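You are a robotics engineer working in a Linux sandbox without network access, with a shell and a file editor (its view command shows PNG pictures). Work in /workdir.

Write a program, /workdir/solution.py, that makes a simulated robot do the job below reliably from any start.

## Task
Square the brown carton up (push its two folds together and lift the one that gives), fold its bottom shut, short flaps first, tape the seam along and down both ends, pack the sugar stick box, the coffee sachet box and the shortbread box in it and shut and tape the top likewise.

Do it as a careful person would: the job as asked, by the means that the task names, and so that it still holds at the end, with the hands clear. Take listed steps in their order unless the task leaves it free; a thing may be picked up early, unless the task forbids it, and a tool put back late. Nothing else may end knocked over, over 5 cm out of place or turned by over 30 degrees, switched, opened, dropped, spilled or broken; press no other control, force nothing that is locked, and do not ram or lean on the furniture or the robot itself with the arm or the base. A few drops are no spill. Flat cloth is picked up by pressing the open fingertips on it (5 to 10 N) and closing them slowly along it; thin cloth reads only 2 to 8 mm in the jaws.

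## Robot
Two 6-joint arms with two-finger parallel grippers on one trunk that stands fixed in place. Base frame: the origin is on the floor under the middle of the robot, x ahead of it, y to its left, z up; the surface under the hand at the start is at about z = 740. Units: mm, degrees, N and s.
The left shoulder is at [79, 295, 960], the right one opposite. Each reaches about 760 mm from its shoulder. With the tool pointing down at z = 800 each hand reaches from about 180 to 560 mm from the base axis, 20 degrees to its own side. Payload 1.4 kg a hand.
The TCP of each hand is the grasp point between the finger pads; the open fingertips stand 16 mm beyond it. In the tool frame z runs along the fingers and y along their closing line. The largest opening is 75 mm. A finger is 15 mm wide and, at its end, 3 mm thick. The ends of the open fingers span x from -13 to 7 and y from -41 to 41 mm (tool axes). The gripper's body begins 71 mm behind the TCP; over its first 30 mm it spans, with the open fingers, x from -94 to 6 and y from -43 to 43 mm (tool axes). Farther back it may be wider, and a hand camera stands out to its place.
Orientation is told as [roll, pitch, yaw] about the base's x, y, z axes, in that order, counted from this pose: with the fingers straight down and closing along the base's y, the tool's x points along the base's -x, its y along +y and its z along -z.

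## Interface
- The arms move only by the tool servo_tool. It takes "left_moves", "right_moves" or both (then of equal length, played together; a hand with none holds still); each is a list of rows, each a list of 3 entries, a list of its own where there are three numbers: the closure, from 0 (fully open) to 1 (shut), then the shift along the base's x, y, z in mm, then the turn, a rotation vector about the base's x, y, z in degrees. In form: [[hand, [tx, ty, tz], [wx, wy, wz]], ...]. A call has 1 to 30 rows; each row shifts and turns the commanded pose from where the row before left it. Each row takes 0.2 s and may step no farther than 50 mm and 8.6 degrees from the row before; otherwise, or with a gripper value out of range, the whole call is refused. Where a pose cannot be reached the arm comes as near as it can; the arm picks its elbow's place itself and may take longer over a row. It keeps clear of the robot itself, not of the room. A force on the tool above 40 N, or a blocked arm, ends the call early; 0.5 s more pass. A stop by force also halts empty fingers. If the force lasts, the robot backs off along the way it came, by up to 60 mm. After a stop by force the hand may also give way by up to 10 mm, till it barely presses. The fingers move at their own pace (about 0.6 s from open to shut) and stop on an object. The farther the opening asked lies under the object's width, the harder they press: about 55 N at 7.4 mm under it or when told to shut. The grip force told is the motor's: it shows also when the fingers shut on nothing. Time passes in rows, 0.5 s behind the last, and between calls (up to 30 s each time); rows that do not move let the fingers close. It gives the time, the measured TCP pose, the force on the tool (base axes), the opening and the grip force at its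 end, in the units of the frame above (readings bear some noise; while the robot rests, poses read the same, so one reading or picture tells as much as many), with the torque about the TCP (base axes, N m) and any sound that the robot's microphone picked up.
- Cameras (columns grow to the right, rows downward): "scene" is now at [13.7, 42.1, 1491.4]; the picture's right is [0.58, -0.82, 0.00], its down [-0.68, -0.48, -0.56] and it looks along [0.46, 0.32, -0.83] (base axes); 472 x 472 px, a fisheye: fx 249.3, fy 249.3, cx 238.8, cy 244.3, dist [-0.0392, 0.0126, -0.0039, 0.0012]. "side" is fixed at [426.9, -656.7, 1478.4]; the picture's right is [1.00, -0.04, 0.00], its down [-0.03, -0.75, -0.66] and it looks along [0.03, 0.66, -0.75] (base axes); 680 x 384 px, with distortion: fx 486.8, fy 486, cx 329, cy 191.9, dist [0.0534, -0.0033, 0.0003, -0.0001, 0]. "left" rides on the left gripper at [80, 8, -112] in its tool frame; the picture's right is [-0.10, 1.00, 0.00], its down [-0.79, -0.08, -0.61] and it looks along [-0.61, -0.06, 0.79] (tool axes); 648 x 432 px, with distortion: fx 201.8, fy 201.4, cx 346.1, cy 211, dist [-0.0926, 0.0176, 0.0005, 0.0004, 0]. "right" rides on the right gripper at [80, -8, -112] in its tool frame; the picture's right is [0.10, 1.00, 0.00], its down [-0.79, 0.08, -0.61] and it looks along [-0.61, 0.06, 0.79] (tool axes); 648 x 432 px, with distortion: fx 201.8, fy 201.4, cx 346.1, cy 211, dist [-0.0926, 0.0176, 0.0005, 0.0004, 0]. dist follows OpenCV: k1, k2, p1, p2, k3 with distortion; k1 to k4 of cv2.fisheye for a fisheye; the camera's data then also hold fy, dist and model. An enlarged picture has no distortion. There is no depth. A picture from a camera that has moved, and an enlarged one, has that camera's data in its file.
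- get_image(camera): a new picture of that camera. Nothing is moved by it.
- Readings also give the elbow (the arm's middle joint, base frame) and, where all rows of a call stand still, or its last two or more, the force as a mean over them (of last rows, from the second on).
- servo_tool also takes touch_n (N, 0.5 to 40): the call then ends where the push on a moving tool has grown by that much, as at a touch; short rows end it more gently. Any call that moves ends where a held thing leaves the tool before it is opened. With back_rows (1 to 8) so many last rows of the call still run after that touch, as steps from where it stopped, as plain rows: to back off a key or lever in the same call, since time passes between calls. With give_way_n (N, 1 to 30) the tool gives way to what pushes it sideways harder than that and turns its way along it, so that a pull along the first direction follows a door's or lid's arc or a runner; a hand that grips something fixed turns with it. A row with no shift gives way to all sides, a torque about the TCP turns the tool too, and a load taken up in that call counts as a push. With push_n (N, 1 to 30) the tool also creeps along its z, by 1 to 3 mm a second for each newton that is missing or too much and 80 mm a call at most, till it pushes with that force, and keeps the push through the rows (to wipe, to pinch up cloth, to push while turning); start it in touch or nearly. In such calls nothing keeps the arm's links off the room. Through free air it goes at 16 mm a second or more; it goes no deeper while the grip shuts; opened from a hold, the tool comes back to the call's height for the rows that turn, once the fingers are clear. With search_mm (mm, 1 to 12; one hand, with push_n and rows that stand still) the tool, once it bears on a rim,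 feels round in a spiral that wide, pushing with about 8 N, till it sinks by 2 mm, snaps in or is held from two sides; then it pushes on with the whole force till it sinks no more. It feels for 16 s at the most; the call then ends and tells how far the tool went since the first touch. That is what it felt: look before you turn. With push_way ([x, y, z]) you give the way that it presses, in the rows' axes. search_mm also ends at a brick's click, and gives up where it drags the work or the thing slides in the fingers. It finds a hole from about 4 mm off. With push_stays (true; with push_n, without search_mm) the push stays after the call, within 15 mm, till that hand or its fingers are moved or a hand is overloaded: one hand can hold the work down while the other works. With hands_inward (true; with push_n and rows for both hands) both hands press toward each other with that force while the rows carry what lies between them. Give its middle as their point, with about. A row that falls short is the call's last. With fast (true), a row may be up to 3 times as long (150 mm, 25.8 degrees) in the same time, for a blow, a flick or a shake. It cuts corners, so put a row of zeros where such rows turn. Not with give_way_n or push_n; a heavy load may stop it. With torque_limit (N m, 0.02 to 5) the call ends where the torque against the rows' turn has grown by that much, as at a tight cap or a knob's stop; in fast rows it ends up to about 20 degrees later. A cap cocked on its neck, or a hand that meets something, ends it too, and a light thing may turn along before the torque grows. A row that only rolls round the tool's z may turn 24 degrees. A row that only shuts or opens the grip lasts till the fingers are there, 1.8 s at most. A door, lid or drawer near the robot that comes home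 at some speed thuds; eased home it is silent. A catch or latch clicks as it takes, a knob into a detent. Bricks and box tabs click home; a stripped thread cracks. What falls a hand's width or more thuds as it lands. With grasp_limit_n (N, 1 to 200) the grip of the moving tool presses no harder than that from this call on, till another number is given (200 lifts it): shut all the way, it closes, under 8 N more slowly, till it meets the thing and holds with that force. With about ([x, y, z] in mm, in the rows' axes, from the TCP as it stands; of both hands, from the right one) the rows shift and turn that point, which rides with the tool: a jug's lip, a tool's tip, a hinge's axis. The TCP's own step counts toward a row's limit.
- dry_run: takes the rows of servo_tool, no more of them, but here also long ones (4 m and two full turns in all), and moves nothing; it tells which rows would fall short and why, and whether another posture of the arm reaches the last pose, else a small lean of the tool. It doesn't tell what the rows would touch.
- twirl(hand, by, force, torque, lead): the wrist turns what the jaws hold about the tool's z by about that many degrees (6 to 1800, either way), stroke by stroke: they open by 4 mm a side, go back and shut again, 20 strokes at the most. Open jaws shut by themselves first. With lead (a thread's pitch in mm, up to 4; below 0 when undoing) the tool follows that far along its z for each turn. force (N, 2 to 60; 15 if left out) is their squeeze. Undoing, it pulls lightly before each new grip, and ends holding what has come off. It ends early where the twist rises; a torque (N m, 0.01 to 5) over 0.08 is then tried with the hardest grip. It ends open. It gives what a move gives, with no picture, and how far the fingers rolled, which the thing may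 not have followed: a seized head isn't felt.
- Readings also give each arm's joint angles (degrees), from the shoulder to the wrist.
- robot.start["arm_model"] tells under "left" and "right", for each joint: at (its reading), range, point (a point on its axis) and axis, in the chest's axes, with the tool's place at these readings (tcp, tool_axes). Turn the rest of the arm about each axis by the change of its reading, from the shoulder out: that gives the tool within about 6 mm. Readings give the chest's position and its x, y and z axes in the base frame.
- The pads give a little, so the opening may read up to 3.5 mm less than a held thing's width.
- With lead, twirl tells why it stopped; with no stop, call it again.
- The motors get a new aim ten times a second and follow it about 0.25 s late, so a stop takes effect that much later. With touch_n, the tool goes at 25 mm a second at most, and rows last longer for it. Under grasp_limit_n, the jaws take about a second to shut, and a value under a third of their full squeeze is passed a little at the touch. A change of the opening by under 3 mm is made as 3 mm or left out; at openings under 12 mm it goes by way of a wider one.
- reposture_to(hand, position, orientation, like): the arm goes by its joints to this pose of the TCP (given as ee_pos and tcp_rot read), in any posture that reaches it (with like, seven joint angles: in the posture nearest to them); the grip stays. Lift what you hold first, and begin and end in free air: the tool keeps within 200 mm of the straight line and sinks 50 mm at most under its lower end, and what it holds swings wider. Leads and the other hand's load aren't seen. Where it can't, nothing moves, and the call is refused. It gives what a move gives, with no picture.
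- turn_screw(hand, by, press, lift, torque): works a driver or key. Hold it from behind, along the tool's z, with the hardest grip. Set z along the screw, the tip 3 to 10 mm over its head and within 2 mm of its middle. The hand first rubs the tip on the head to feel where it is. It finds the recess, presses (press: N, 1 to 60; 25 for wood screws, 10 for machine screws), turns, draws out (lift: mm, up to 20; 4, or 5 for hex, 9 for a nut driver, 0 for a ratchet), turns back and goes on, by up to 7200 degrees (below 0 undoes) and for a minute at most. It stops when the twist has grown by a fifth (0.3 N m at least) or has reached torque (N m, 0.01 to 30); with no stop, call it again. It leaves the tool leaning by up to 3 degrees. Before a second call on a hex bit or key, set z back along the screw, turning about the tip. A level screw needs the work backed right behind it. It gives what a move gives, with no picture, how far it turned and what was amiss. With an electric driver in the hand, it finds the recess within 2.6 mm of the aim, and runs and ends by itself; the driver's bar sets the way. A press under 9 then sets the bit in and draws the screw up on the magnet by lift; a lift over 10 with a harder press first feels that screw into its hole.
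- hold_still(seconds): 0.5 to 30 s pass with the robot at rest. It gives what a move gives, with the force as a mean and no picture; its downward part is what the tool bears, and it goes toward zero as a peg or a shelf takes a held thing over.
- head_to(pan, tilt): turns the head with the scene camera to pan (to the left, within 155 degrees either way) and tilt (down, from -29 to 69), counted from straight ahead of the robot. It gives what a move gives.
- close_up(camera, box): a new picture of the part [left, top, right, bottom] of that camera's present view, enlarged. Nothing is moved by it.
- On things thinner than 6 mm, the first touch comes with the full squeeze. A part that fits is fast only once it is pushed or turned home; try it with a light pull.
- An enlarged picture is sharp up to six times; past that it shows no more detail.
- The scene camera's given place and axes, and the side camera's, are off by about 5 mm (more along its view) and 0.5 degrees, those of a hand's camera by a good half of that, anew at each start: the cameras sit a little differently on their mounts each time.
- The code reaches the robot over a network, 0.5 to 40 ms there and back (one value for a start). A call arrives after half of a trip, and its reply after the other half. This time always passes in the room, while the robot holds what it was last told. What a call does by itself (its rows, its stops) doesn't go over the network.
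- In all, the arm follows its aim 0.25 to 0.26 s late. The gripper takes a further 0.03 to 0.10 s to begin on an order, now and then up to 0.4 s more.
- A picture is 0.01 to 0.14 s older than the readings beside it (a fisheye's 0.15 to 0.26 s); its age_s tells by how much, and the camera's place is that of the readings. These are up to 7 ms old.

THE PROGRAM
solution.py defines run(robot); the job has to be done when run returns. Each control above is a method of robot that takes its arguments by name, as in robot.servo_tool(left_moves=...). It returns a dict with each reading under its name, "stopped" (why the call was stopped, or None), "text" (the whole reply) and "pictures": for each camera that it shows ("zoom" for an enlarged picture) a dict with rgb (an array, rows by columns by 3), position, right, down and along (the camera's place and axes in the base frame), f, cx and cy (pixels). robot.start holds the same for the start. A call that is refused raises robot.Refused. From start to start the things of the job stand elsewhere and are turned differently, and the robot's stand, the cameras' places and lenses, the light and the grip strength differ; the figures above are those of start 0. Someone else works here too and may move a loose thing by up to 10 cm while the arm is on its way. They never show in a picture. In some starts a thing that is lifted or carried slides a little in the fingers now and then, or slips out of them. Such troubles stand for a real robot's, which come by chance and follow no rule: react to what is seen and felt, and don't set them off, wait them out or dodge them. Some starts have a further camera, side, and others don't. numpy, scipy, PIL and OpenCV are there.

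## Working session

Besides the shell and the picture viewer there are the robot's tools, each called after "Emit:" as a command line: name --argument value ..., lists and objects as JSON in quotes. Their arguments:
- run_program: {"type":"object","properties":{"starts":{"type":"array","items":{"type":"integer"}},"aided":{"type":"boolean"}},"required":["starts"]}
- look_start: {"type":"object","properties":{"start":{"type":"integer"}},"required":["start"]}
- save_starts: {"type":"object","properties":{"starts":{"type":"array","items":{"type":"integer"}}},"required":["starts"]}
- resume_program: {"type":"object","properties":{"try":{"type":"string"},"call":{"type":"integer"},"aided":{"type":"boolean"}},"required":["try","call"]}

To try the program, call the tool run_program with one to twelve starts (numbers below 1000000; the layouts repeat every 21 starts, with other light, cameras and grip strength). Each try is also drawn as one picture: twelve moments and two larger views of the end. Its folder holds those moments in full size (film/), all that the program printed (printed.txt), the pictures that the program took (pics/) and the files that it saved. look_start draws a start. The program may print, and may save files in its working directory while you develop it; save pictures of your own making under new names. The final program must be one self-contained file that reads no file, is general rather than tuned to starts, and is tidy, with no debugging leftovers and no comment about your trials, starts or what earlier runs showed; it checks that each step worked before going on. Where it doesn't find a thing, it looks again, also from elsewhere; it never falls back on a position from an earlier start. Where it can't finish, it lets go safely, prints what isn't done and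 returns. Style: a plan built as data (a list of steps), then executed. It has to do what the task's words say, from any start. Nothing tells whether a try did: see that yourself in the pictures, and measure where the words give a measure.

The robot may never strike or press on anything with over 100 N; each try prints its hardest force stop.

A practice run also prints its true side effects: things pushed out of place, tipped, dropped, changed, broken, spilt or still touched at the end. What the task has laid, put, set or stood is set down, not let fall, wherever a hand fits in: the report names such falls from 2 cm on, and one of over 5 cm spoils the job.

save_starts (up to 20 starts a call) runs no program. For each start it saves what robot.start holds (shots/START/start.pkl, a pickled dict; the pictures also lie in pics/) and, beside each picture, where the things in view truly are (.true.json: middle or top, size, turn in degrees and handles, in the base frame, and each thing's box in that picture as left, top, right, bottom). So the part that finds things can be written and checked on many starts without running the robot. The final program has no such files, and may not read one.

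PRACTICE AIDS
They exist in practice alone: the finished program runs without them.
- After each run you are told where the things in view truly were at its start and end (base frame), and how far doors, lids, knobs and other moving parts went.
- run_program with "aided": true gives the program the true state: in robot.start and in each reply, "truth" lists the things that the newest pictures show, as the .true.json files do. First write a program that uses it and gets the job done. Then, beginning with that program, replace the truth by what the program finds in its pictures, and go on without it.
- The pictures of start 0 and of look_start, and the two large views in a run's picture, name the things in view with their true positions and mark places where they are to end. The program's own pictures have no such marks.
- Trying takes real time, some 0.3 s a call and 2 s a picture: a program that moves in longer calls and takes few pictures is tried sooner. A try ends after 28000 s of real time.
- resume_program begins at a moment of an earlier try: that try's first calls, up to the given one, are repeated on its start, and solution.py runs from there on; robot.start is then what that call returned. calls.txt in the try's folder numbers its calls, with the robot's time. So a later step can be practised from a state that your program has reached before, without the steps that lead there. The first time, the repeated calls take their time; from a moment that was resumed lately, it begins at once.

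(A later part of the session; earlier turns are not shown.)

```bash
cd /workdir; cat src/dev_hook.py | head -190; cat build.py
```

```text
# ======== development only
import sys,pickle,warnings,types,traceback
warnings.simplefilter('ignore'); np.set_printoptions(precision=1,suppress=True,linewidth=200)
sys.path.insert(0,'/workdir')
from lib0 import project as _project
EDGE=dict(enumerate([(250,735),(260,520),(200,600),(245,530),(295,440),(330,530),(240,600),(210,620),(340,470),(205,500),(265,550),(225,520),(300,520),(205,600),(340,540),(270,500),(270,500),(200,520),(230,600),(215,600),(270,460)]))
import builtins
LOG=open('log.txt','w'); TRACK=open('track.txt','w')
def print(*a,**k): builtins.print(*a,file=LOG,flush=True)
D=types.SimpleNamespace(n=0,T={},job=None,looks=[],states={},start=None,fails=[])
def note(reply):
    for t in reply.get('truth',[]): D.T[t['name'].replace('brown carton ','')]=dict(t,n=D.n)
def true_carton(guess=None):
    T=D.T; g=lambda k:np.array(T[k]['centre'],float)
    if not all(k in T for k in ('back wall','brown carton','back top flap','back bottom flap')): return None
    C=(g('back wall')+g('brown carton'))/2
    d=g('back wall')-g('brown carton'); t=np.array(T['back wall']['axis'],float); corner=180-T['back wall']['now']
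    if 'back top flap' in T and 'back bottom flap' in T: t=unit(np.array(T['back top flap']['pivot'])-T['back bottom flap']['pivot'])
    a=np.array(T['back top flap']['axis'],float) if 'back top flap' in T else a
    a=unit(a)*np.sign(a@toward(-65)); yaw=heading(a); floored=guess.floored if guess else False
    end='top' if floored else 'bottom'; t=unit(g('back '+end+' flap') if 0 else np.array(T['back '+end+' flap']['pivot'])-g('back wall'))
    tip=np.degrees(np.arctan2(-t@np.cross(Z,a),t[2])); n=np.cross(t,a)
    if (g('back wall')-g('brown carton'))@n<0: d=-d
    if abs(corner-90)>1.5 and (d@a>0)!=(corner<90): corner=180-corner
    flaps={}
    for k in SIDES:
        f=T.get(f'{k} {end} flap')
        if f and (k=='front' or k+' wall' in T):
            v=g(k+' wall' if k!='front' else 'brown carton')-C
            if k in('left','right'): side='right' if v@a>0 else 'left'
            else: side='back' if v@n>0 else 'front'
            flaps[side]=f['now']
    c=Carton(C[0],C[1],yaw,tip,corner,floored,dict(dict.fromkeys(SIDES,0.),**flaps)); c.z=C[2]; c.roll=np.degrees(np.arcsin(a[2])); return c
def cstr(c):
    if c is None: return '?'
    return f"({c.x:.0f},{c.y:.0f}) yaw {c.yaw:.0f}"+(f" tip {c.tip:.0f}" if abs(c.tip)>1.5 else '')+(f" roll {c.roll:.0f}" if abs(getattr(c,'roll',0))>1.5 else '')+(f" dz {c.z-c.centre[2]:.0f}" if abs(getattr(c,'z',c.centre[2])-c.centre[2])>3 else '')+(f" al {c.corner:.0f}" if abs(c.corner-90)>2.5 else '')+' '+' '.join(f'{k[0]}{v:.0f}' for k,v in c.flaps.items() if abs(v)>1.5)
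def true_box(name,size):
    t=D.T[name]; return on_table(*t['centre'][:2],t['yaw'],size)
def record(kind,pic,guess):
    b=D.job.body; D.looks.append(dict(kind=kind,n=D.n,pic={k:v for k,v in pic.items() if k!='rgb'},png=cv2.imencode('.png',pic['rgb'])[1],truth={k:v for k,v in D.T.items() if v['n']==D.n},guess=plain(guess),reading={k:v for k,v in b.reading.items() if k not in('pictures','truth','text')},load=[a.load for a in b.arms],step=D.step))
def plain(x):
    if isinstance(x,dict): return {k:plain(v) for k,v in x.items()}
    if isinstance(x,list): return [plain(v) for v in x]
    if isinstance(x,tuple): return tuple(plain(v) for v in x)
    if hasattr(x,'__dataclass_fields__'): return ('__',type(x).__name__,{k:plain(getattr(x,k)) for k in x.__dataclass_fields__})
    return x
def unplain(x):
    if isinstance(x,dict): return {k:unplain(v) for k,v in x.items()}
    if isinstance(x,list): return [unplain(v) for v in x]
    if isinstance(x,tuple) and len(x)==3 and isinstance(x[0],str) and x[0]=='__': return globals()[x[1]](**unplain(x[2]))
    if isinstance(x,tuple): return tuple(unplain(v) for v in x)
    return x
#EYES
_ch=Eyes.calibrate_hand
def ch(arm,views,hands,*things):
    pickle.dump(plain(dict(side=arm.side,pics=D.hp[-len(views):],hands=hands,things=list(things),T=dict(D.T))),open(f'cal_{arm.side}.pkl','wb')); return _ch(arm,views,hands,*things)
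Eyes.calibrate_hand=staticmethod(ch); _hv=Eyes.hand_view; D.hp=[]
def hv(s,arm):
    v=_hv(s,arm); p=D.last['pictures'][arm.side]; D.hp.append(dict(pic={k:x for k,x in p.items() if k!='rgb'},png=cv2.imencode('.png',p['rgb'])[1])); return v
Eyes.hand_view=hv
def fresh(k): return D.T.get(k,{}).get('n',-9)>=D.n-1
_look=Eyes.look
def look(s,points):
    v=_look(s,points); f=sys._getframe(1); kind=f.f_code.co_name; L=f.f_locals
    record(kind,D.last['pictures']['zoom'],[L.get(k) for k in ('point','axes','height')] if kind=='roller' else L.get('guess',L.get('guesses',L.get('carton')))); D.looks[-1].update(mount=s.mount,wood=s.wood,anywhere=L.get('anywhere')); return v
Eyes.look=look
def spy(name,report):
    f=getattr(Eyes,name)
    def g(s,*a):
        r=f(s,*a); D.looks[-1]['result']=plain(r)
        try: t='NOT SEEN' if r is None and name!='calibrate' else report(s,r,*a)
        except Exception as e: t=f'? {e!r}'
        if t: print('   see',D.n,name,t)
        return r
    setattr(Eyes,name,g)
def rep_carton(s,c,g,any):
    t=true_carton(g); moved=g and (np.hypot(c.x-g.x,c.y-g.y)>40 or c.tip!=g.tip)
    if t is None or not fresh('back wall'): return f'moved {cstr(g)} -> {cstr(c)}' if moved else ''
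    e=np.array([c.x-t.x,c.y-t.y,c.yaw-t.yaw,c.corner-t.corner])
    if moved or (abs(e)>[6,6,3,8]).any() or abs(c.tip-t.tip)>20: return f'{"moved "+cstr(g)+" -> " if moved else ""}{cstr(c)} TRUE {cstr(t)}'
def berr(b,k,per): return np.r_[b.centre[:2]-D.T[k]['centre'][:2],wrapped(heading(b.axes[:,0])-D.T[k]['yaw'],per)]
def rep_goods(s,G,g,c,any):
    return ' '.join(f'{k[:3]} {berr(b,k,180)}' for k,b in G.items() if fresh(k) and abs(berr(b,k,180)).max()>6)+' '.join(f' {k[:3]} moved {(b.centre-g[k].centre)[:2]}' for k,b in G.items() if g[k] and np.linalg.norm(b.centre-g[k].centre)>25)
def rep_gun(s,b,g,any):
    k='red tape gun'; return (f'err {berr(b,k,360)}' if fresh(k) and abs(berr(b,k,360)).max()>6 else '')+(f' moved {(b.centre-g.centre)[:2]}' if g and np.linalg.norm(b.centre-g.centre)>30 else '')
def rep_roller(s,r,hand,point,axes,h):
    A=D.job.carton.axes; out=f'seen-read {(r[0]-point)@A} turn {turn_between(axes,r[1])@A}'
    if fresh('red tape gun'): P,G=true_gun(axes); out+=f' err {(r[0]-P)@A}'
    return out
spy('carton',rep_carton); spy('goods',rep_goods); spy('gun',rep_gun); spy('roller',rep_roller); spy('calibrate',lambda s,r:f'{s.mount[:3]} {s.mount[3:].round(2).tolist()}')
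spy('room',lambda s,r:f'{r.front} {r.left} {[(f.centre[:2],f.size[1]) for f in r.fixtures]}')
def true_gun(axes):
    t=D.T['red tape gun']; c=np.array(t['centre'],float); d=unit(c-np.array(t['handles'][0]))
    from scipy.optimize import least_squares
    def res(w):
        G=turned(w)@axes; v=G[:,1] if abs(G[2,1])<abs(G[2,0]) else G[:,0]
        return np.r_[(G@unit([94,18,0])-d)*57,np.degrees(np.arccos(G[2,2]))-t['tilt'],w*[.05,.05,.5]]
    G=turned(least_squares(res,np.zeros(3)).x)@axes; return c+G@GUN_ROLLER,G
def roller_str(job):
    b=job.body; m=b.measured(b.right); spot,hold=job.gun_in_hand; c=true_carton(job.carton); out=f" rol{((m.p+m.R@spot-c.on_top())@c.axes).round()}"
    if 'look' in OPT:
        job.eyes.look(m.p+m.R@spot+lattice(2)*250); P,G=true_gun(m.R@hold.T); out+=f" true{((P-c.on_top())@c.axes).round()} turn{(turn_between(m.R@hold.T,G)@c.axes).round()}"
    if OPT.get('look')=='2' and (m.p+m.R@spot-c.on_top())@c.a>30:
        if not hasattr(D,'side'): D.side=b.call('get_image',camera='side')['pictures']['side']
        u,v=_project(D.side,c.on_top(110))[0]; b.call('close_up',camera='side',box=[int(u-57),int(v-40),int(u+57),int(v+40)])
    return out
_call=Body.call
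def call(s,name,**k):
    D.n+=1; r=D.last=_call(s,name,**k); note(r)
    f=sys._getframe(1); names=[]
    while f:
        if f.f_code.co_name not in('go','move','play','run','run1','f','call','g','<module>') and f.f_code.co_filename==call.__code__.co_filename: names.append(f.f_code.co_name)
        f=f.f_back
    try: c=cstr(true_carton(D.job.carton))+('' if fresh('back wall') else '?')
    except Exception: c='?'
    builtins.print(D.n,name[:5],'<'.join(names[:3]),'|',c,'|',*[f"{k[:3]}{np.array(D.T[k]['centre']).round().astype(int).tolist()}{D.T[k]['yaw']:.0f}{'' if fresh(k) else '?'}".replace(' ','') for k in ['red tape gun',*GOODS] if k in D.T],'|',*[f"{a.side[0]}{s.measured(a).p.round().astype(int).tolist()}{s.opening(a):.0f}".replace(' ','') for a in s.arms],*[l for l in r['text'].split('\n') if 'heard' in l or 'reach' in l],file=TRACK,flush=True)
    return r
Body.call=call
_play=Body.play
def play(s,*a):
    r=_play(s,*a)
    if r[0]: print('  stop',D.n,r[0][:110])
    return r
Body.play=play
_move=Body.move
def move(s,paths,**k):
    f=sys._getframe(1); names=[]
    while f:
        if f.f_code.co_name not in('go','move','travel','run','<module>') and f.f_code.co_filename==move.__code__.co_filename: names.append(f'{f.f_code.co_name}:{f.f_lineno}')
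        f=f.f_back
    s.sounds0=len(s.sounds)
    try: _move(s,paths,**k)
    except Trouble as e: print('  !!',D.n,names[:2],str(e)[:60]); raise
    if any(n.split(':')[0] in OPT.get('v','').split(',') for n in names) and 'park' not in str(names):
        print('  ',D.n,names[0].split(':')[0][:9],cstr(true_carton(D.job.carton)),*[f'e{a.side[0]}{(s.measured(a).p-a.pose.p).round()}' for a in paths],s.sounds[s.sounds0:].replace('heard:',''),roller_str(D.job) if 'tape_seam' in str(names) and s.right in paths else '',tip_str(D.job,list(paths)[0]) if 'push_flap' in names[0] else '')
Body.move=move
def tip_str(job,arm):
    c=true_carton(job.carton); side='front' if 'long' in D.step else 'back' if 'hold' in D.step else arm.side; f=c.flap(side); m=job.body.measured(arm); P=m.p+m.R@TIP-f.hinge; an=c.flaps[side]
    return f"tip r{P@f.along(an):.0f} h{P@f.outward(an):.0f} n{P@c.n:.0f}"
def post_mortem(job):
    b=job.body; P=job.carton.centre if job.carton else [450,-100,800]
    for cam,h in (('scene',90),('side',150)):
        try:
            u,v=_project(b.call('get_image',camera=cam)['pictures'][cam],P)[0]; b.call('close_up',camera=cam,box=[int(max(u-h,0)),int(max(v-h*.8,0)),int(u+h),int(min(v+h*.8,384))])
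        except Exception as e: print('no',cam)
real_run=run
def run(robot):
    try: run1(robot)
    finally:
        try: robot.close_up(camera='scene',box=[226,440,246,460])
        except Exception: pass
        pickle.dump(D.looks,open('looks.pkl','wb')); LOG.close(); L=open('log.txt').read().split('\n')
        builtins.print(len(D.fails),'troubles |',*[l[:50] for l in L if l][-1:],'| stops',sum(l.startswith('  stop') for l in L))
def run1(robot):
    note(robot.start); job=D.job=Job(robot); first=0; D.n=0; D.step=''
    if 'resume' in OPT:
        import glob,re
        tr,n=[(d.split('/')[-2],n) for d in glob.glob(f'/workdir/runs/{OPT["resume"]}*/calls.txt') for n,t in re.findall(r'^(\d+) ([\d.]+) s',open(d).read(),re.M) if abs(float(t)-robot.start['time_s'])<1.5 and int(n) in pickle.load(open(d.replace('calls.txt','states.pkl'),'rb'))][0]; print('resumed',tr,n)
        S=pickle.load(open(f'/workdir/runs/{tr}/states.pkl','rb')); D.states={k:v for k,v in S.items() if k<=int(n)}; st=unplain(S[int(n)]); D.n=int(n); first=st['next']; D.T=dict(st['T'],**D.T)
        job.__dict__.update(st['job']); job.eyes.__dict__.update(st['eyes'])
        for a,x in zip(job.body.arms,st['arms']): a.__dict__.update(x)
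    class Stop(Exception): pass
    count=[0]
    def wrap(st,i):
        act=st.action
        def f(job):
            D.step=name=st.name
            if i>=int(OPT.get('upto',99)) or count[0]>=int(OPT.get('steps',999)): raise Stop
            count[0]+=1
            try: act(job)
            except Trouble as trouble:
                print(f'FAILED {name}: {trouble} |',D.n,cstr(true_carton(job.carton))); D.fails.append(name); post_mortem(job)
                if OPT.get('retry')=='0': raise Stop
                raise
            c=true_carton(job.carton); extra=''
            if name.startswith('pack') and c: t=D.T[name[9:]]; extra=f"{(np.array(t['centre'])-c.centre)@c.axes} yaw {wrapped(t['yaw']-c.yaw,180):.0f} tilt {t['tilt']}"
            print(f'{i} #{D.n} t={job.body.reading["time_s"]:.0f} {name}:',cstr(c),extra,job.body.sounds.replace('heard:','').replace(', ',' ').replace('rip','r').replace(' r','r') if 'tape_seam' not in OPT.get('v','') else ''); job.body.sounds=''
            D.states[D.n]=plain(dict(next=i+1,T=dict(D.T),job={k:v for k,v in job.__dict__.items() if k not in('body','left','right','go','move','eyes')},eyes={k:v for k,v in job.eyes.__dict__.items() if k!='body'},arms=[dict(a.__dict__) for a in job.body.arms]))
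            pickle.dump(D.states,open('states.pkl','wb'))
        st.action=f
    for i,st in enumerate(PLAN): wrap(st,i)
    for i,st in {id(l):(i-1,l) for i,st in enumerate(PLAN) for l in st.lead_up if l not in PLAN}.values(): wrap(st,i)
    del PLAN[:first]; globals()['Job']=type('J',(),{'__new__':lambda c,r:job})
    try: real_run(robot)
    except Stop: pass
    except Exception: traceback.print_exc(file=LOG)
    if 'steps' in OPT: post_mortem(job)
import sys
parts=['a_geom','b_arms','c_things','d_eyes','e_job']
def source(extra=()):
    import os
    return ''.join(open(f'/workdir/src/{p}.py').read() for p in parts+list(extra) if os.path.exists(f'/workdir/src/{p}.py'))
if __name__=='__main__':
    # build.py final | build.py dev [k=v ...]
    if sys.argv[1]=='final': s=''.join(l for l in source(['f_run']).splitlines(True) if not l.rstrip().endswith('#D'))
    else: s=source(['f_run'])+'\n\nOPT='+repr(dict(a.split('=',1) for a in sys.argv[2:]))+'\n'+open('/workdir/src/dev_hook.py').read()
    open('/workdir/solution.py','w').write(s)
    for a in sys.argv[2:]:
        if a.startswith('exp='): open('/workdir/solution.py','a').write('\n'+open(a[4:]).read())
```

```bash
cd /workdir; awk '$2>880 && $2<1120' runs/154_start75/calls.txt | awk '{printf "%s:%s:%s ", $1,$2,substr($4,1,4)}'; echo; ls runs/154_start75/pics | tr '\n' ' ' | cut -c1-3000; grep -h "near the other arm" runs/*/log.txt | head -20; grep -l "near the other arm" runs/*/log.txt
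```

```text
435:881.8:serv 436:884.3:serv 437:884.3:clos 438:886.2:serv 439:887.5:serv 440:888.5:serv 441:889.2:serv 442:889.9:serv 443:890.7:serv 444:890.7:clos 445:891.9:serv 446:896.0:serv 447:897.6:serv 448:898.9:serv 449:900.4:serv 450:902.8:serv 451:907.8:serv 452:909.1:serv 453:910.0:serv 454:911.4:serv 455:912.3:serv 456:913.1:serv 457:913.9:serv 458:916.2:serv 459:917.0:serv 460:918.5:serv 461:919.2:serv 462:925.9:serv 463:926.8:serv 464:927.5:repo 465:933.8:serv 466:934.5:repo 467:934.5:clos 468:941.4:serv 469:944.4:serv 470:944.4:clos 471:946.1:serv 472:947.5:serv 473:948.2:serv 474:949.0:serv 475:949.7:serv 476:949.7:clos 477:950.6:serv 478:954.8:serv 479:956.3:serv 480:957.7:serv 481:958.6:serv 482:960.2:serv 483:965.7:hold 484:967.2:serv 485:969.6:serv 486:972.0:serv 487:973.5:serv 488:974.8:serv 489:976.4:serv 490:981.9:hold 491:983.4:serv 492:985.8:serv 493:988.1:serv 494:994.8:serv 495:996.9:serv 496:1001.1:serv 497:1001.1:clos 498:1008.0:serv 499:1011.1:serv 500:1011.2:clos 501:1012.9:serv 502:1014.3:serv 503:1015.1:serv 504:1015.9:serv 505:1016.6:serv 506:1016.6:clos 507:1017.6:serv 508:1021.7:serv 509:1023.3:serv 510:1024.6:serv 511:1026.2:serv 512:1028.5:serv 513:1030.9:serv 514:1032.2:serv 515:1033.2:serv 516:1034.5:serv 517:1035.4:serv 518:1036.4:serv 519:1037.3:serv 520:1038.2:serv 521:1039.3:serv 522:1040.2:serv 523:1041.4:serv 524:1042.3:serv 525:1043.0:serv 526:1044.2:serv 527:1045.1:serv 528:1046.0:serv 529:1061.5:hold 530:1066.4:serv 531:1072.5:serv 532:1074.0:serv 533:1075.5:serv 534:1077.1:serv 535:1079.2:serv 536:1085.9:serv 537:1088.1:serv 538:1089.4:serv 539:1090.5:serv 540:1091.9:serv 541:1092.8:serv 542:1094.0:serv 543:1094.9:serv 544:1095.8:serv 545:1097.0:serv 546:1097.9:serv 547:1098.7:serv 548:1107.2:hold 549:1109.7:serv 550:1112.1:serv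 551:1114.6:serv 
000_left.json 000_left.png 000_right.json 000_right.png 000_scene.json 000_scene.png 000_side.json 000_side.png 008_scene.json 008_scene.png 009_zoom.json 009_zoom.png 010_zoom.json 010_zoom.png 011_zoom.json 011_zoom.png 012_zoom.json 012_zoom.png 013_zoom.json 013_zoom.png 014_zoom.json 014_zoom.png 015_zoom.json 015_zoom.png 016_zoom.json 016_zoom.png 017_zoom.json 017_zoom.png 018_zoom.json 018_zoom.png 022_left.json 022_left.png 025_left.json 025_left.png 029_left.json 029_left.png 032_left.json 032_left.png 036_left.json 036_left.png 039_left.json 039_left.png 043_left.json 043_left.png 047_left.json 047_left.png 050_left.json 050_left.png 054_left.json 054_left.png 058_left.json 058_left.png 061_left.json 061_left.png 064_zoom.json 064_zoom.png 065_zoom.json 065_zoom.png 066_zoom.json 066_zoom.png 067_zoom.json 067_zoom.png 069_zoom.json 069_zoom.png 070_zoom.json 070_zoom.png 073_right.json 073_right.png 077_right.json 077_right.png 080_right.json 080_right.png 084_right.json 084_right.png 089_right.json 089_right.png 095_right.json 095_right.png 098_right.json 098_right.png 102_right.json 102_right.png 105_right.json 105_right.png 109_right.json 109_right.png 112_right.json 112_right.png 116_right.json 116_right.png 118_zoom.json 118_zoom.png 119_zoom.json 119_zoom.png 120_zoom.json 120_zoom.png 121_zoom.json 121_zoom.png 123_zoom.json 123_zoom.png 126_zoom.json 126_zoom.png 128_zoom.json 128_zoom.png 142_zoom.json 142_zoom.png 143_zoom.json 143_zoom.png 144_zoom.json 144_zoom.png 145_zoom.json 145_zoom.png 148_zoom.json 148_zoom.png 156_zoom.json 156_zoom.png 157_zoom.json 157_zoom.png 158_zoom.json 158_zoom.png 162_zoom.json 162_zoom.png 167_zoom.json 167_zoom.png 168_zoom.json 168_zoom.png 173_zoom.json 173_zoom.png 194_zoom.json 194_zoom.png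 195_zoom.json 195_zoom.png 196_zoom.json 196_zoom.png 200_zoom.json 200_zoom.png 208_zoom.json 208_zoom.png 209_zoom.json 209_zoom.png 210_zoom.json 210_zoom.png 212_zoom.json 212_zoom.png 220_zoom.json 220_zoom.png 221_zoom.json 221_zoom.png 225_zoom.json 225_zoom.png 231_zoom.json 231_zoom.png 286_zoom.json 286_zoom.png 288_zoom.json 288_zoom.png 307_zoom.json 307_zoom.png 321_zoom.json 321_zoom.png 325_zoom.json 325_zoom.png 333_zoom.json 333_zoom.png 334_zoom.json 334_zoom.png 354_zoom.json 354_zoom.png 378_zoom.json 378_zoom.png 379_zoom.json 379_zoom.png 382_right.json 382_right.png 384_zoom.json 384_zoom.png 385_zoom.json 385_zoom.png 390_zoom.json 390_zoom.png 398_zoom.json 398_zoom.png 399_zoom.json 399_zoom.png 400_zoom.json 400_zoom.png 403_zoom.json 403_zoom.png 410_zoom.json 410_zoom.png 411_zoom.json 411_zoom.png 412_zoom.json 412_zoom.png 413_zoom.json 413_zoom.png 414_zoom.json 414_zoom.png 417_zoom.json 417_zoom.png 419_zoom.json 419_zoom.png 423_zoom.json 423_zoom.png 433_zoom.json 433_zoom.png 434_zoom.json 434_zoom.png 435_zoom.json 435_zoom.png 436_zoom.json 436_zoom.png 438_zoom.json 438_zoom.png 439_zoom.json 439_zoom.png 441_zoom.json 441_zoom.png 443_zoom.json 443_zoom.pn
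  stop 429 stopped in row 2 (left hand): the arm was blocked (arm near the other arm); the commanded pose is now the meas
  stop 430 stopped in row 9 (left hand): the arm was blocked (arm near the other arm); the commanded pose is now the meas
FAILED fold the left top flap: stopped in row 9 (left hand): the arm was blocked (arm near the other arm); the commanded pose is now the measured one | 430 (454,-88) yaw -41 l16 r24
Could not fold the left top flap: stopped in row 9 (left hand): the arm was blocked (arm near the other arm); the commanded pose is now the measured one.
runs/122_start10/log.txt
```

```bash
cd /workdir; grep -n "^42[0-9] \|^43[0-3] " runs/122_start10/track.txt | cut -c1-260; grep -B3 -A6 "near the other" runs/122_start10/log.txt | cut -c1-200 | head -40; cat dry3.py | head -60
```

```text
420:420 servo bend<fold_left_flap | (448,-78) yaw -42 r22 | red[443,-420,769]58? sug[517,-84,765]137 cof[467,-133,768]-42 sho[467,-133,805]-43 | l[476,13,903]3 r[517,-140,900]3
421:421 servo leave_flap<fold_left_flap | (448,-78) yaw -42 r22 | red[443,-420,769]58? sug[517,-84,765]138 cof[468,-134,768]-42 sho[468,-133,805]-43 | l[431,58,946]34 r[517,-140,900]3
422:422 servo travel<travel<fold_left_flap | (448,-78) yaw -42 r22 | red[443,-420,769]58? sug[517,-84,765]138 cof[468,-134,768]-42 sho[468,-133,805]-43 | l[300,36,915]19 r[517,-140,900]3
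423:423 servo push_flap<fold_left_flap | (448,-78) yaw -42 r22 | red[443,-420,769]58? sug[517,-84,765]138 cof[468,-134,768]-42 sho[468,-133,805]-43 | l[323,20,912]19 r[517,-140,900]3
424:424 servo push_flap<fold_left_flap | (448,-78) yaw -41 r22 | red[443,-420,769]58? sug[516,-82,765]138 cof[467,-133,768]-41 sho[467,-132,805]-42 | l[332,8,919]19 r[516,-137,900]3
425:425 servo push_flap<fold_left_flap | (448,-76) yaw -41 l11 r23 | red[443,-420,769]58? sug[516,-81,765]139 cof[467,-132,768]-41 sho[467,-131,805]-42 | l[344,-3,919]19 r[515,-134,899]3
426:426 servo push_flap<fold_left_flap | (448,-78) yaw -41 l14 r23 | red[443,-420,769]58? sug[517,-82,765]139 cof[469,-133,768]-41 sho[469,-132,805]-41 | l[348,-3,905]19 r[516,-134,899]3
427:427 servo push_flap<fold_left_flap | (450,-80) yaw -41 l15 r23 | red[443,-420,769]58? sug[519,-85,765]140 cof[471,-136,768]-40 sho[471,-135,805]-41 | l[352,-3,895]19 r[518,-137,899]3
428:428 servo push_flap<fold_left_flap | (452,-84) yaw -41 tip -2 l20 r24 | red[443,-420,769]58? sug[521,-88,765]139 cof[473,-139,768]-40 sho[473,-139,805]-41 | l[355,-6,884]18 r[520,-140,899]3
429:429 servo push_flap<fold_left_flap | (452,-85) yaw -41 l16 r24 | red[443,-420,769]58? sug[522,-89,765]139 cof[474,-140,768]-40 sho[473,-140,805]-41 | l[349,1,885]19 r[522,-143,900]3
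430:430 servo push_flap<fold_left_flap | (454,-88) yaw -41 l16 r24 | red[443,-420,769]58? sug[523,-92,765]139 cof[474,-142,768]-41 sho[474,-142,805]-41 | l[351,-2,886]19 r[522,-145,899]3
431:431 get_i post_mortem | (454,-88) yaw -41 l16 r24 | red[443,-420,769]58? sug[523,-92,765]139 cof[474,-142,768]-41 sho[474,-142,805]-41 | l[351,-2,886]19 r[522,-145,899]3
432:432 close post_mortem | (454,-88) yaw -41 l16 r24 | red[443,-420,769]58? sug[523,-92,765]139 cof[474,-142,768]-41 sho[474,-142,805]-41 | l[351,-2,886]19 r[522,-145,899]3
433:433 get_i post_mortem | (454,-88) yaw -41 l16 r24 | red[443,-420,769]58? sug[523,-92,765]139 cof[474,-142,768]-41 sho[474,-142,805]-41 | l[351,-2,886]19 r[522,-145,899]3
19 #409 t=843 lay the tape gun ready: (442,-70) yaw -44   
   see 410 carton (436,-70) yaw -43  TRUE (442,-70) yaw -44 
   see 413 carton (436,-70) yaw -43  TRUE (442,-70) yaw -44 
  stop 429 stopped in row 2 (left hand): the arm was blocked (arm near the other arm); the commanded pose is now the meas
  stop 430 stopped in row 9 (left hand): the arm was blocked (arm near the other arm); the commanded pose is now the meas
  !! 430 ['push_flap:1124', 'fold_left_flap:1543'] stopped in row 9 (left hand): the arm was blocked (arm near 
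FAILED fold the left top flap: stopped in row 9 (left hand): the arm was blocked (arm near the other arm); the commanded pose is now the measured one | 430 (454,-88) yaw -41 l16 r24
Could not fold the left top flap: stopped in row 9 (left hand): the arm was blocked (arm near the other arm); the commanded pose is now the measured one.
20 #473 t=965 fold the left top flap: (442,-74) yaw -38 l-6 r22  
21 #497 t=1027 fold the right top flap: (493,-108) yaw -54 l9 r60  
   see 498 carton moved (440,-80) yaw -42 l86 r86 f37 -> (490,-107) yaw -53 l86 r86 f37 TRUE (493,-108) yaw -54 l9 r60
  stop 517 stopped in row 12 (left hand): the held thing left the tool; the commanded pose is now the measured one
  !! 518 ['bend:1103', 'crease:1108'] the held thing has left the fingers
FAILED fold the long top flaps: the held thing has left the fingers | 518 (470,-109) yaw -37 l8 r60 f2
"""compact per-step worst values: dry3.py START dx dy dyaw"""
import dry2
from dry2 import *
M.print=lambda *a,**k:None
def run(S,first=3):
    job,r=newjob(S); out={}
    for i,st in enumerate(M.PLAN):
        if i in(1,2): continue
        try: st.action(job)
        except Trouble as e: print(S,st.name,'TROUBLE',e); return
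        W={}
        for w,x,hit in LOG:
            for k,v in x.items():
                if k!='err' and v[0]<{'m':4,'gap':20,'body':5,'gun':15,'handle':20,'sheet':18,'card':8,'lying':10}[k] and v<W.get(k,((999,),))[0]: W[k]=(v,w.split('<')[-1])
        LOG.clear()
        if W: print(' ',i,st.name[:22],*[f'{k}{v}@{w}'.replace("'",'').replace(' ','') for k,(v,w) in W.items()])
if __name__=='__main__':
    for a in [a for a in sys.argv if '=' in a]: sys.argv.remove(a); k,v=a.split('='); M.PLACES[k][1]=eval(v); print(a,end=' ')
    for S in sys.argv[1:]: print('==',S); run(int(S))
```

```bash
cd /workdir; grep -H "left the tool" runs/1[1-5]*/log.txt | cut -c1-90 | awk -F: '{print $1}' | sort | uniq -c | awk '{printf "%s:%s ", $2,$1}' | sed 's#runs/##g; s#/log.txt##g'; echo; grep -H -A1 "!! .*left the fingers" runs/1[2-5]*/log.txt | grep -v "^--" | sed 's#runs/##; s#/log.txt##' | cut -c1-170 | head -70; grep -H "Could not" runs/14[34]*/printed.txt runs/154*/printed.txt | cut -c1-170
```

```text
111_start3:3 114_start1:4 119_start1:1 122_start10:3 124_start12:1 127_start4:1 130_start17:1 134_start23:1 152_start61:1 
122_start10:  !! 518 ['bend:1103', 'crease:1108'] the held thing has left the fingers
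122_start10-FAILED fold the long top flaps: the held thing has left the fingers | 518 (470,-109) yaw -37 l8 r60 f2
122_start10:  !! 607 ['bend:1103', 'crease:1108'] the held thing has left the fingers
122_start10-FAILED fold the long top flaps: the held thing has left the fingers | 607 (505,-38) yaw -18 l9 r60
122_start10:  !! 636 ['bend:1103', 'crease:1108'] the held thing has left the fingers
122_start10-FAILED fold the long top flaps: the held thing has left the fingers | 636 (505,-42) yaw -21 l9 r60
124_start12:  !! 104 ['fold_right_flap:1561', 'f:1941'] the held thing has left the fingers
124_start12-FAILED fold the right bottom flap: the held thing has left the fingers | 104 (451,-106) yaw -40 tip -8 roll 16 dz 5 l89 f-3
127_start4:  !! 323 ['rest_gun:1837', 'f:2080'] the held thing has left the fingers
127_start4-FAILED lay the tape gun beside the bottom: the held thing has left the fingers | 323 (442,-88) yaw -35 l90 r90 f90 b90
130_start17:  !! 676 ['rest_gun:1861', 'f:2104'] the held thing has left the fingers
130_start17-FAILED lay the tape gun beside the bottom: the held thing has left the fingers | 676 (460,-94) yaw -36 l90 r90 f90 b90
134_start23:  !! 257 ['lift_gun:1851', 'f:2153'] the held thing has left the fingers
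134_start23-FAILED take the tape gun to the bottom: the held thing has left the fingers | 257 (445,-94) yaw -35 l90 r90 f90 b90
152_start61:  !! 528 ['experiment:2301', 'f:2273'] the held thing has left the fingers
152_start61-11 TROUBLE the held thing has left the fingers [ 447. -465.  821.] [ 456. -428.  769.] yaw 61.0 tilt 0 fresh True
runs/144_start60/printed.txt:Could not take the tape gun to the bottom: the gun has slid in the fingers.
runs/144_start61/printed.txt:Could not lay the tape gun beside the bottom: the held thing has left the fingers.
runs/144_start61/printed.txt:Could not lay the tape gun ready: the right hand cannot reach [ 870. -690.  824.].
runs/144_start61/printed.txt:Could not lay the tape gun ready: the right hand cannot reach [ 869. -690.  824.].
runs/144_start61/printed.txt:Could not lay the tape gun ready: the right hand cannot reach [ 869. -690.  824.].
runs/144_start61/printed.txt:Could not lay the tape gun ready: the right hand cannot reach [ 869. -690.  824.].
runs/144_start61/printed.txt:Could not lay the tape gun ready: the right hand cannot reach [ 869. -690.  824.].
runs/144_start63/printed.txt:Could not take the tape gun to the top: the held thing has left the fingers.
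runs/144_start63/printed.txt:Could not see that the top is taped: 20 mm of the seam are bare.
runs/154_start66/printed.txt:Could not pack the sugar stick box: the held thing has left the fingers.
runs/154_start75/printed.txt:Could not fold the left top flap: stopped in row 2 (left hand): the arm was blocked (arm near the other arm); the commanded pose is now the m
```

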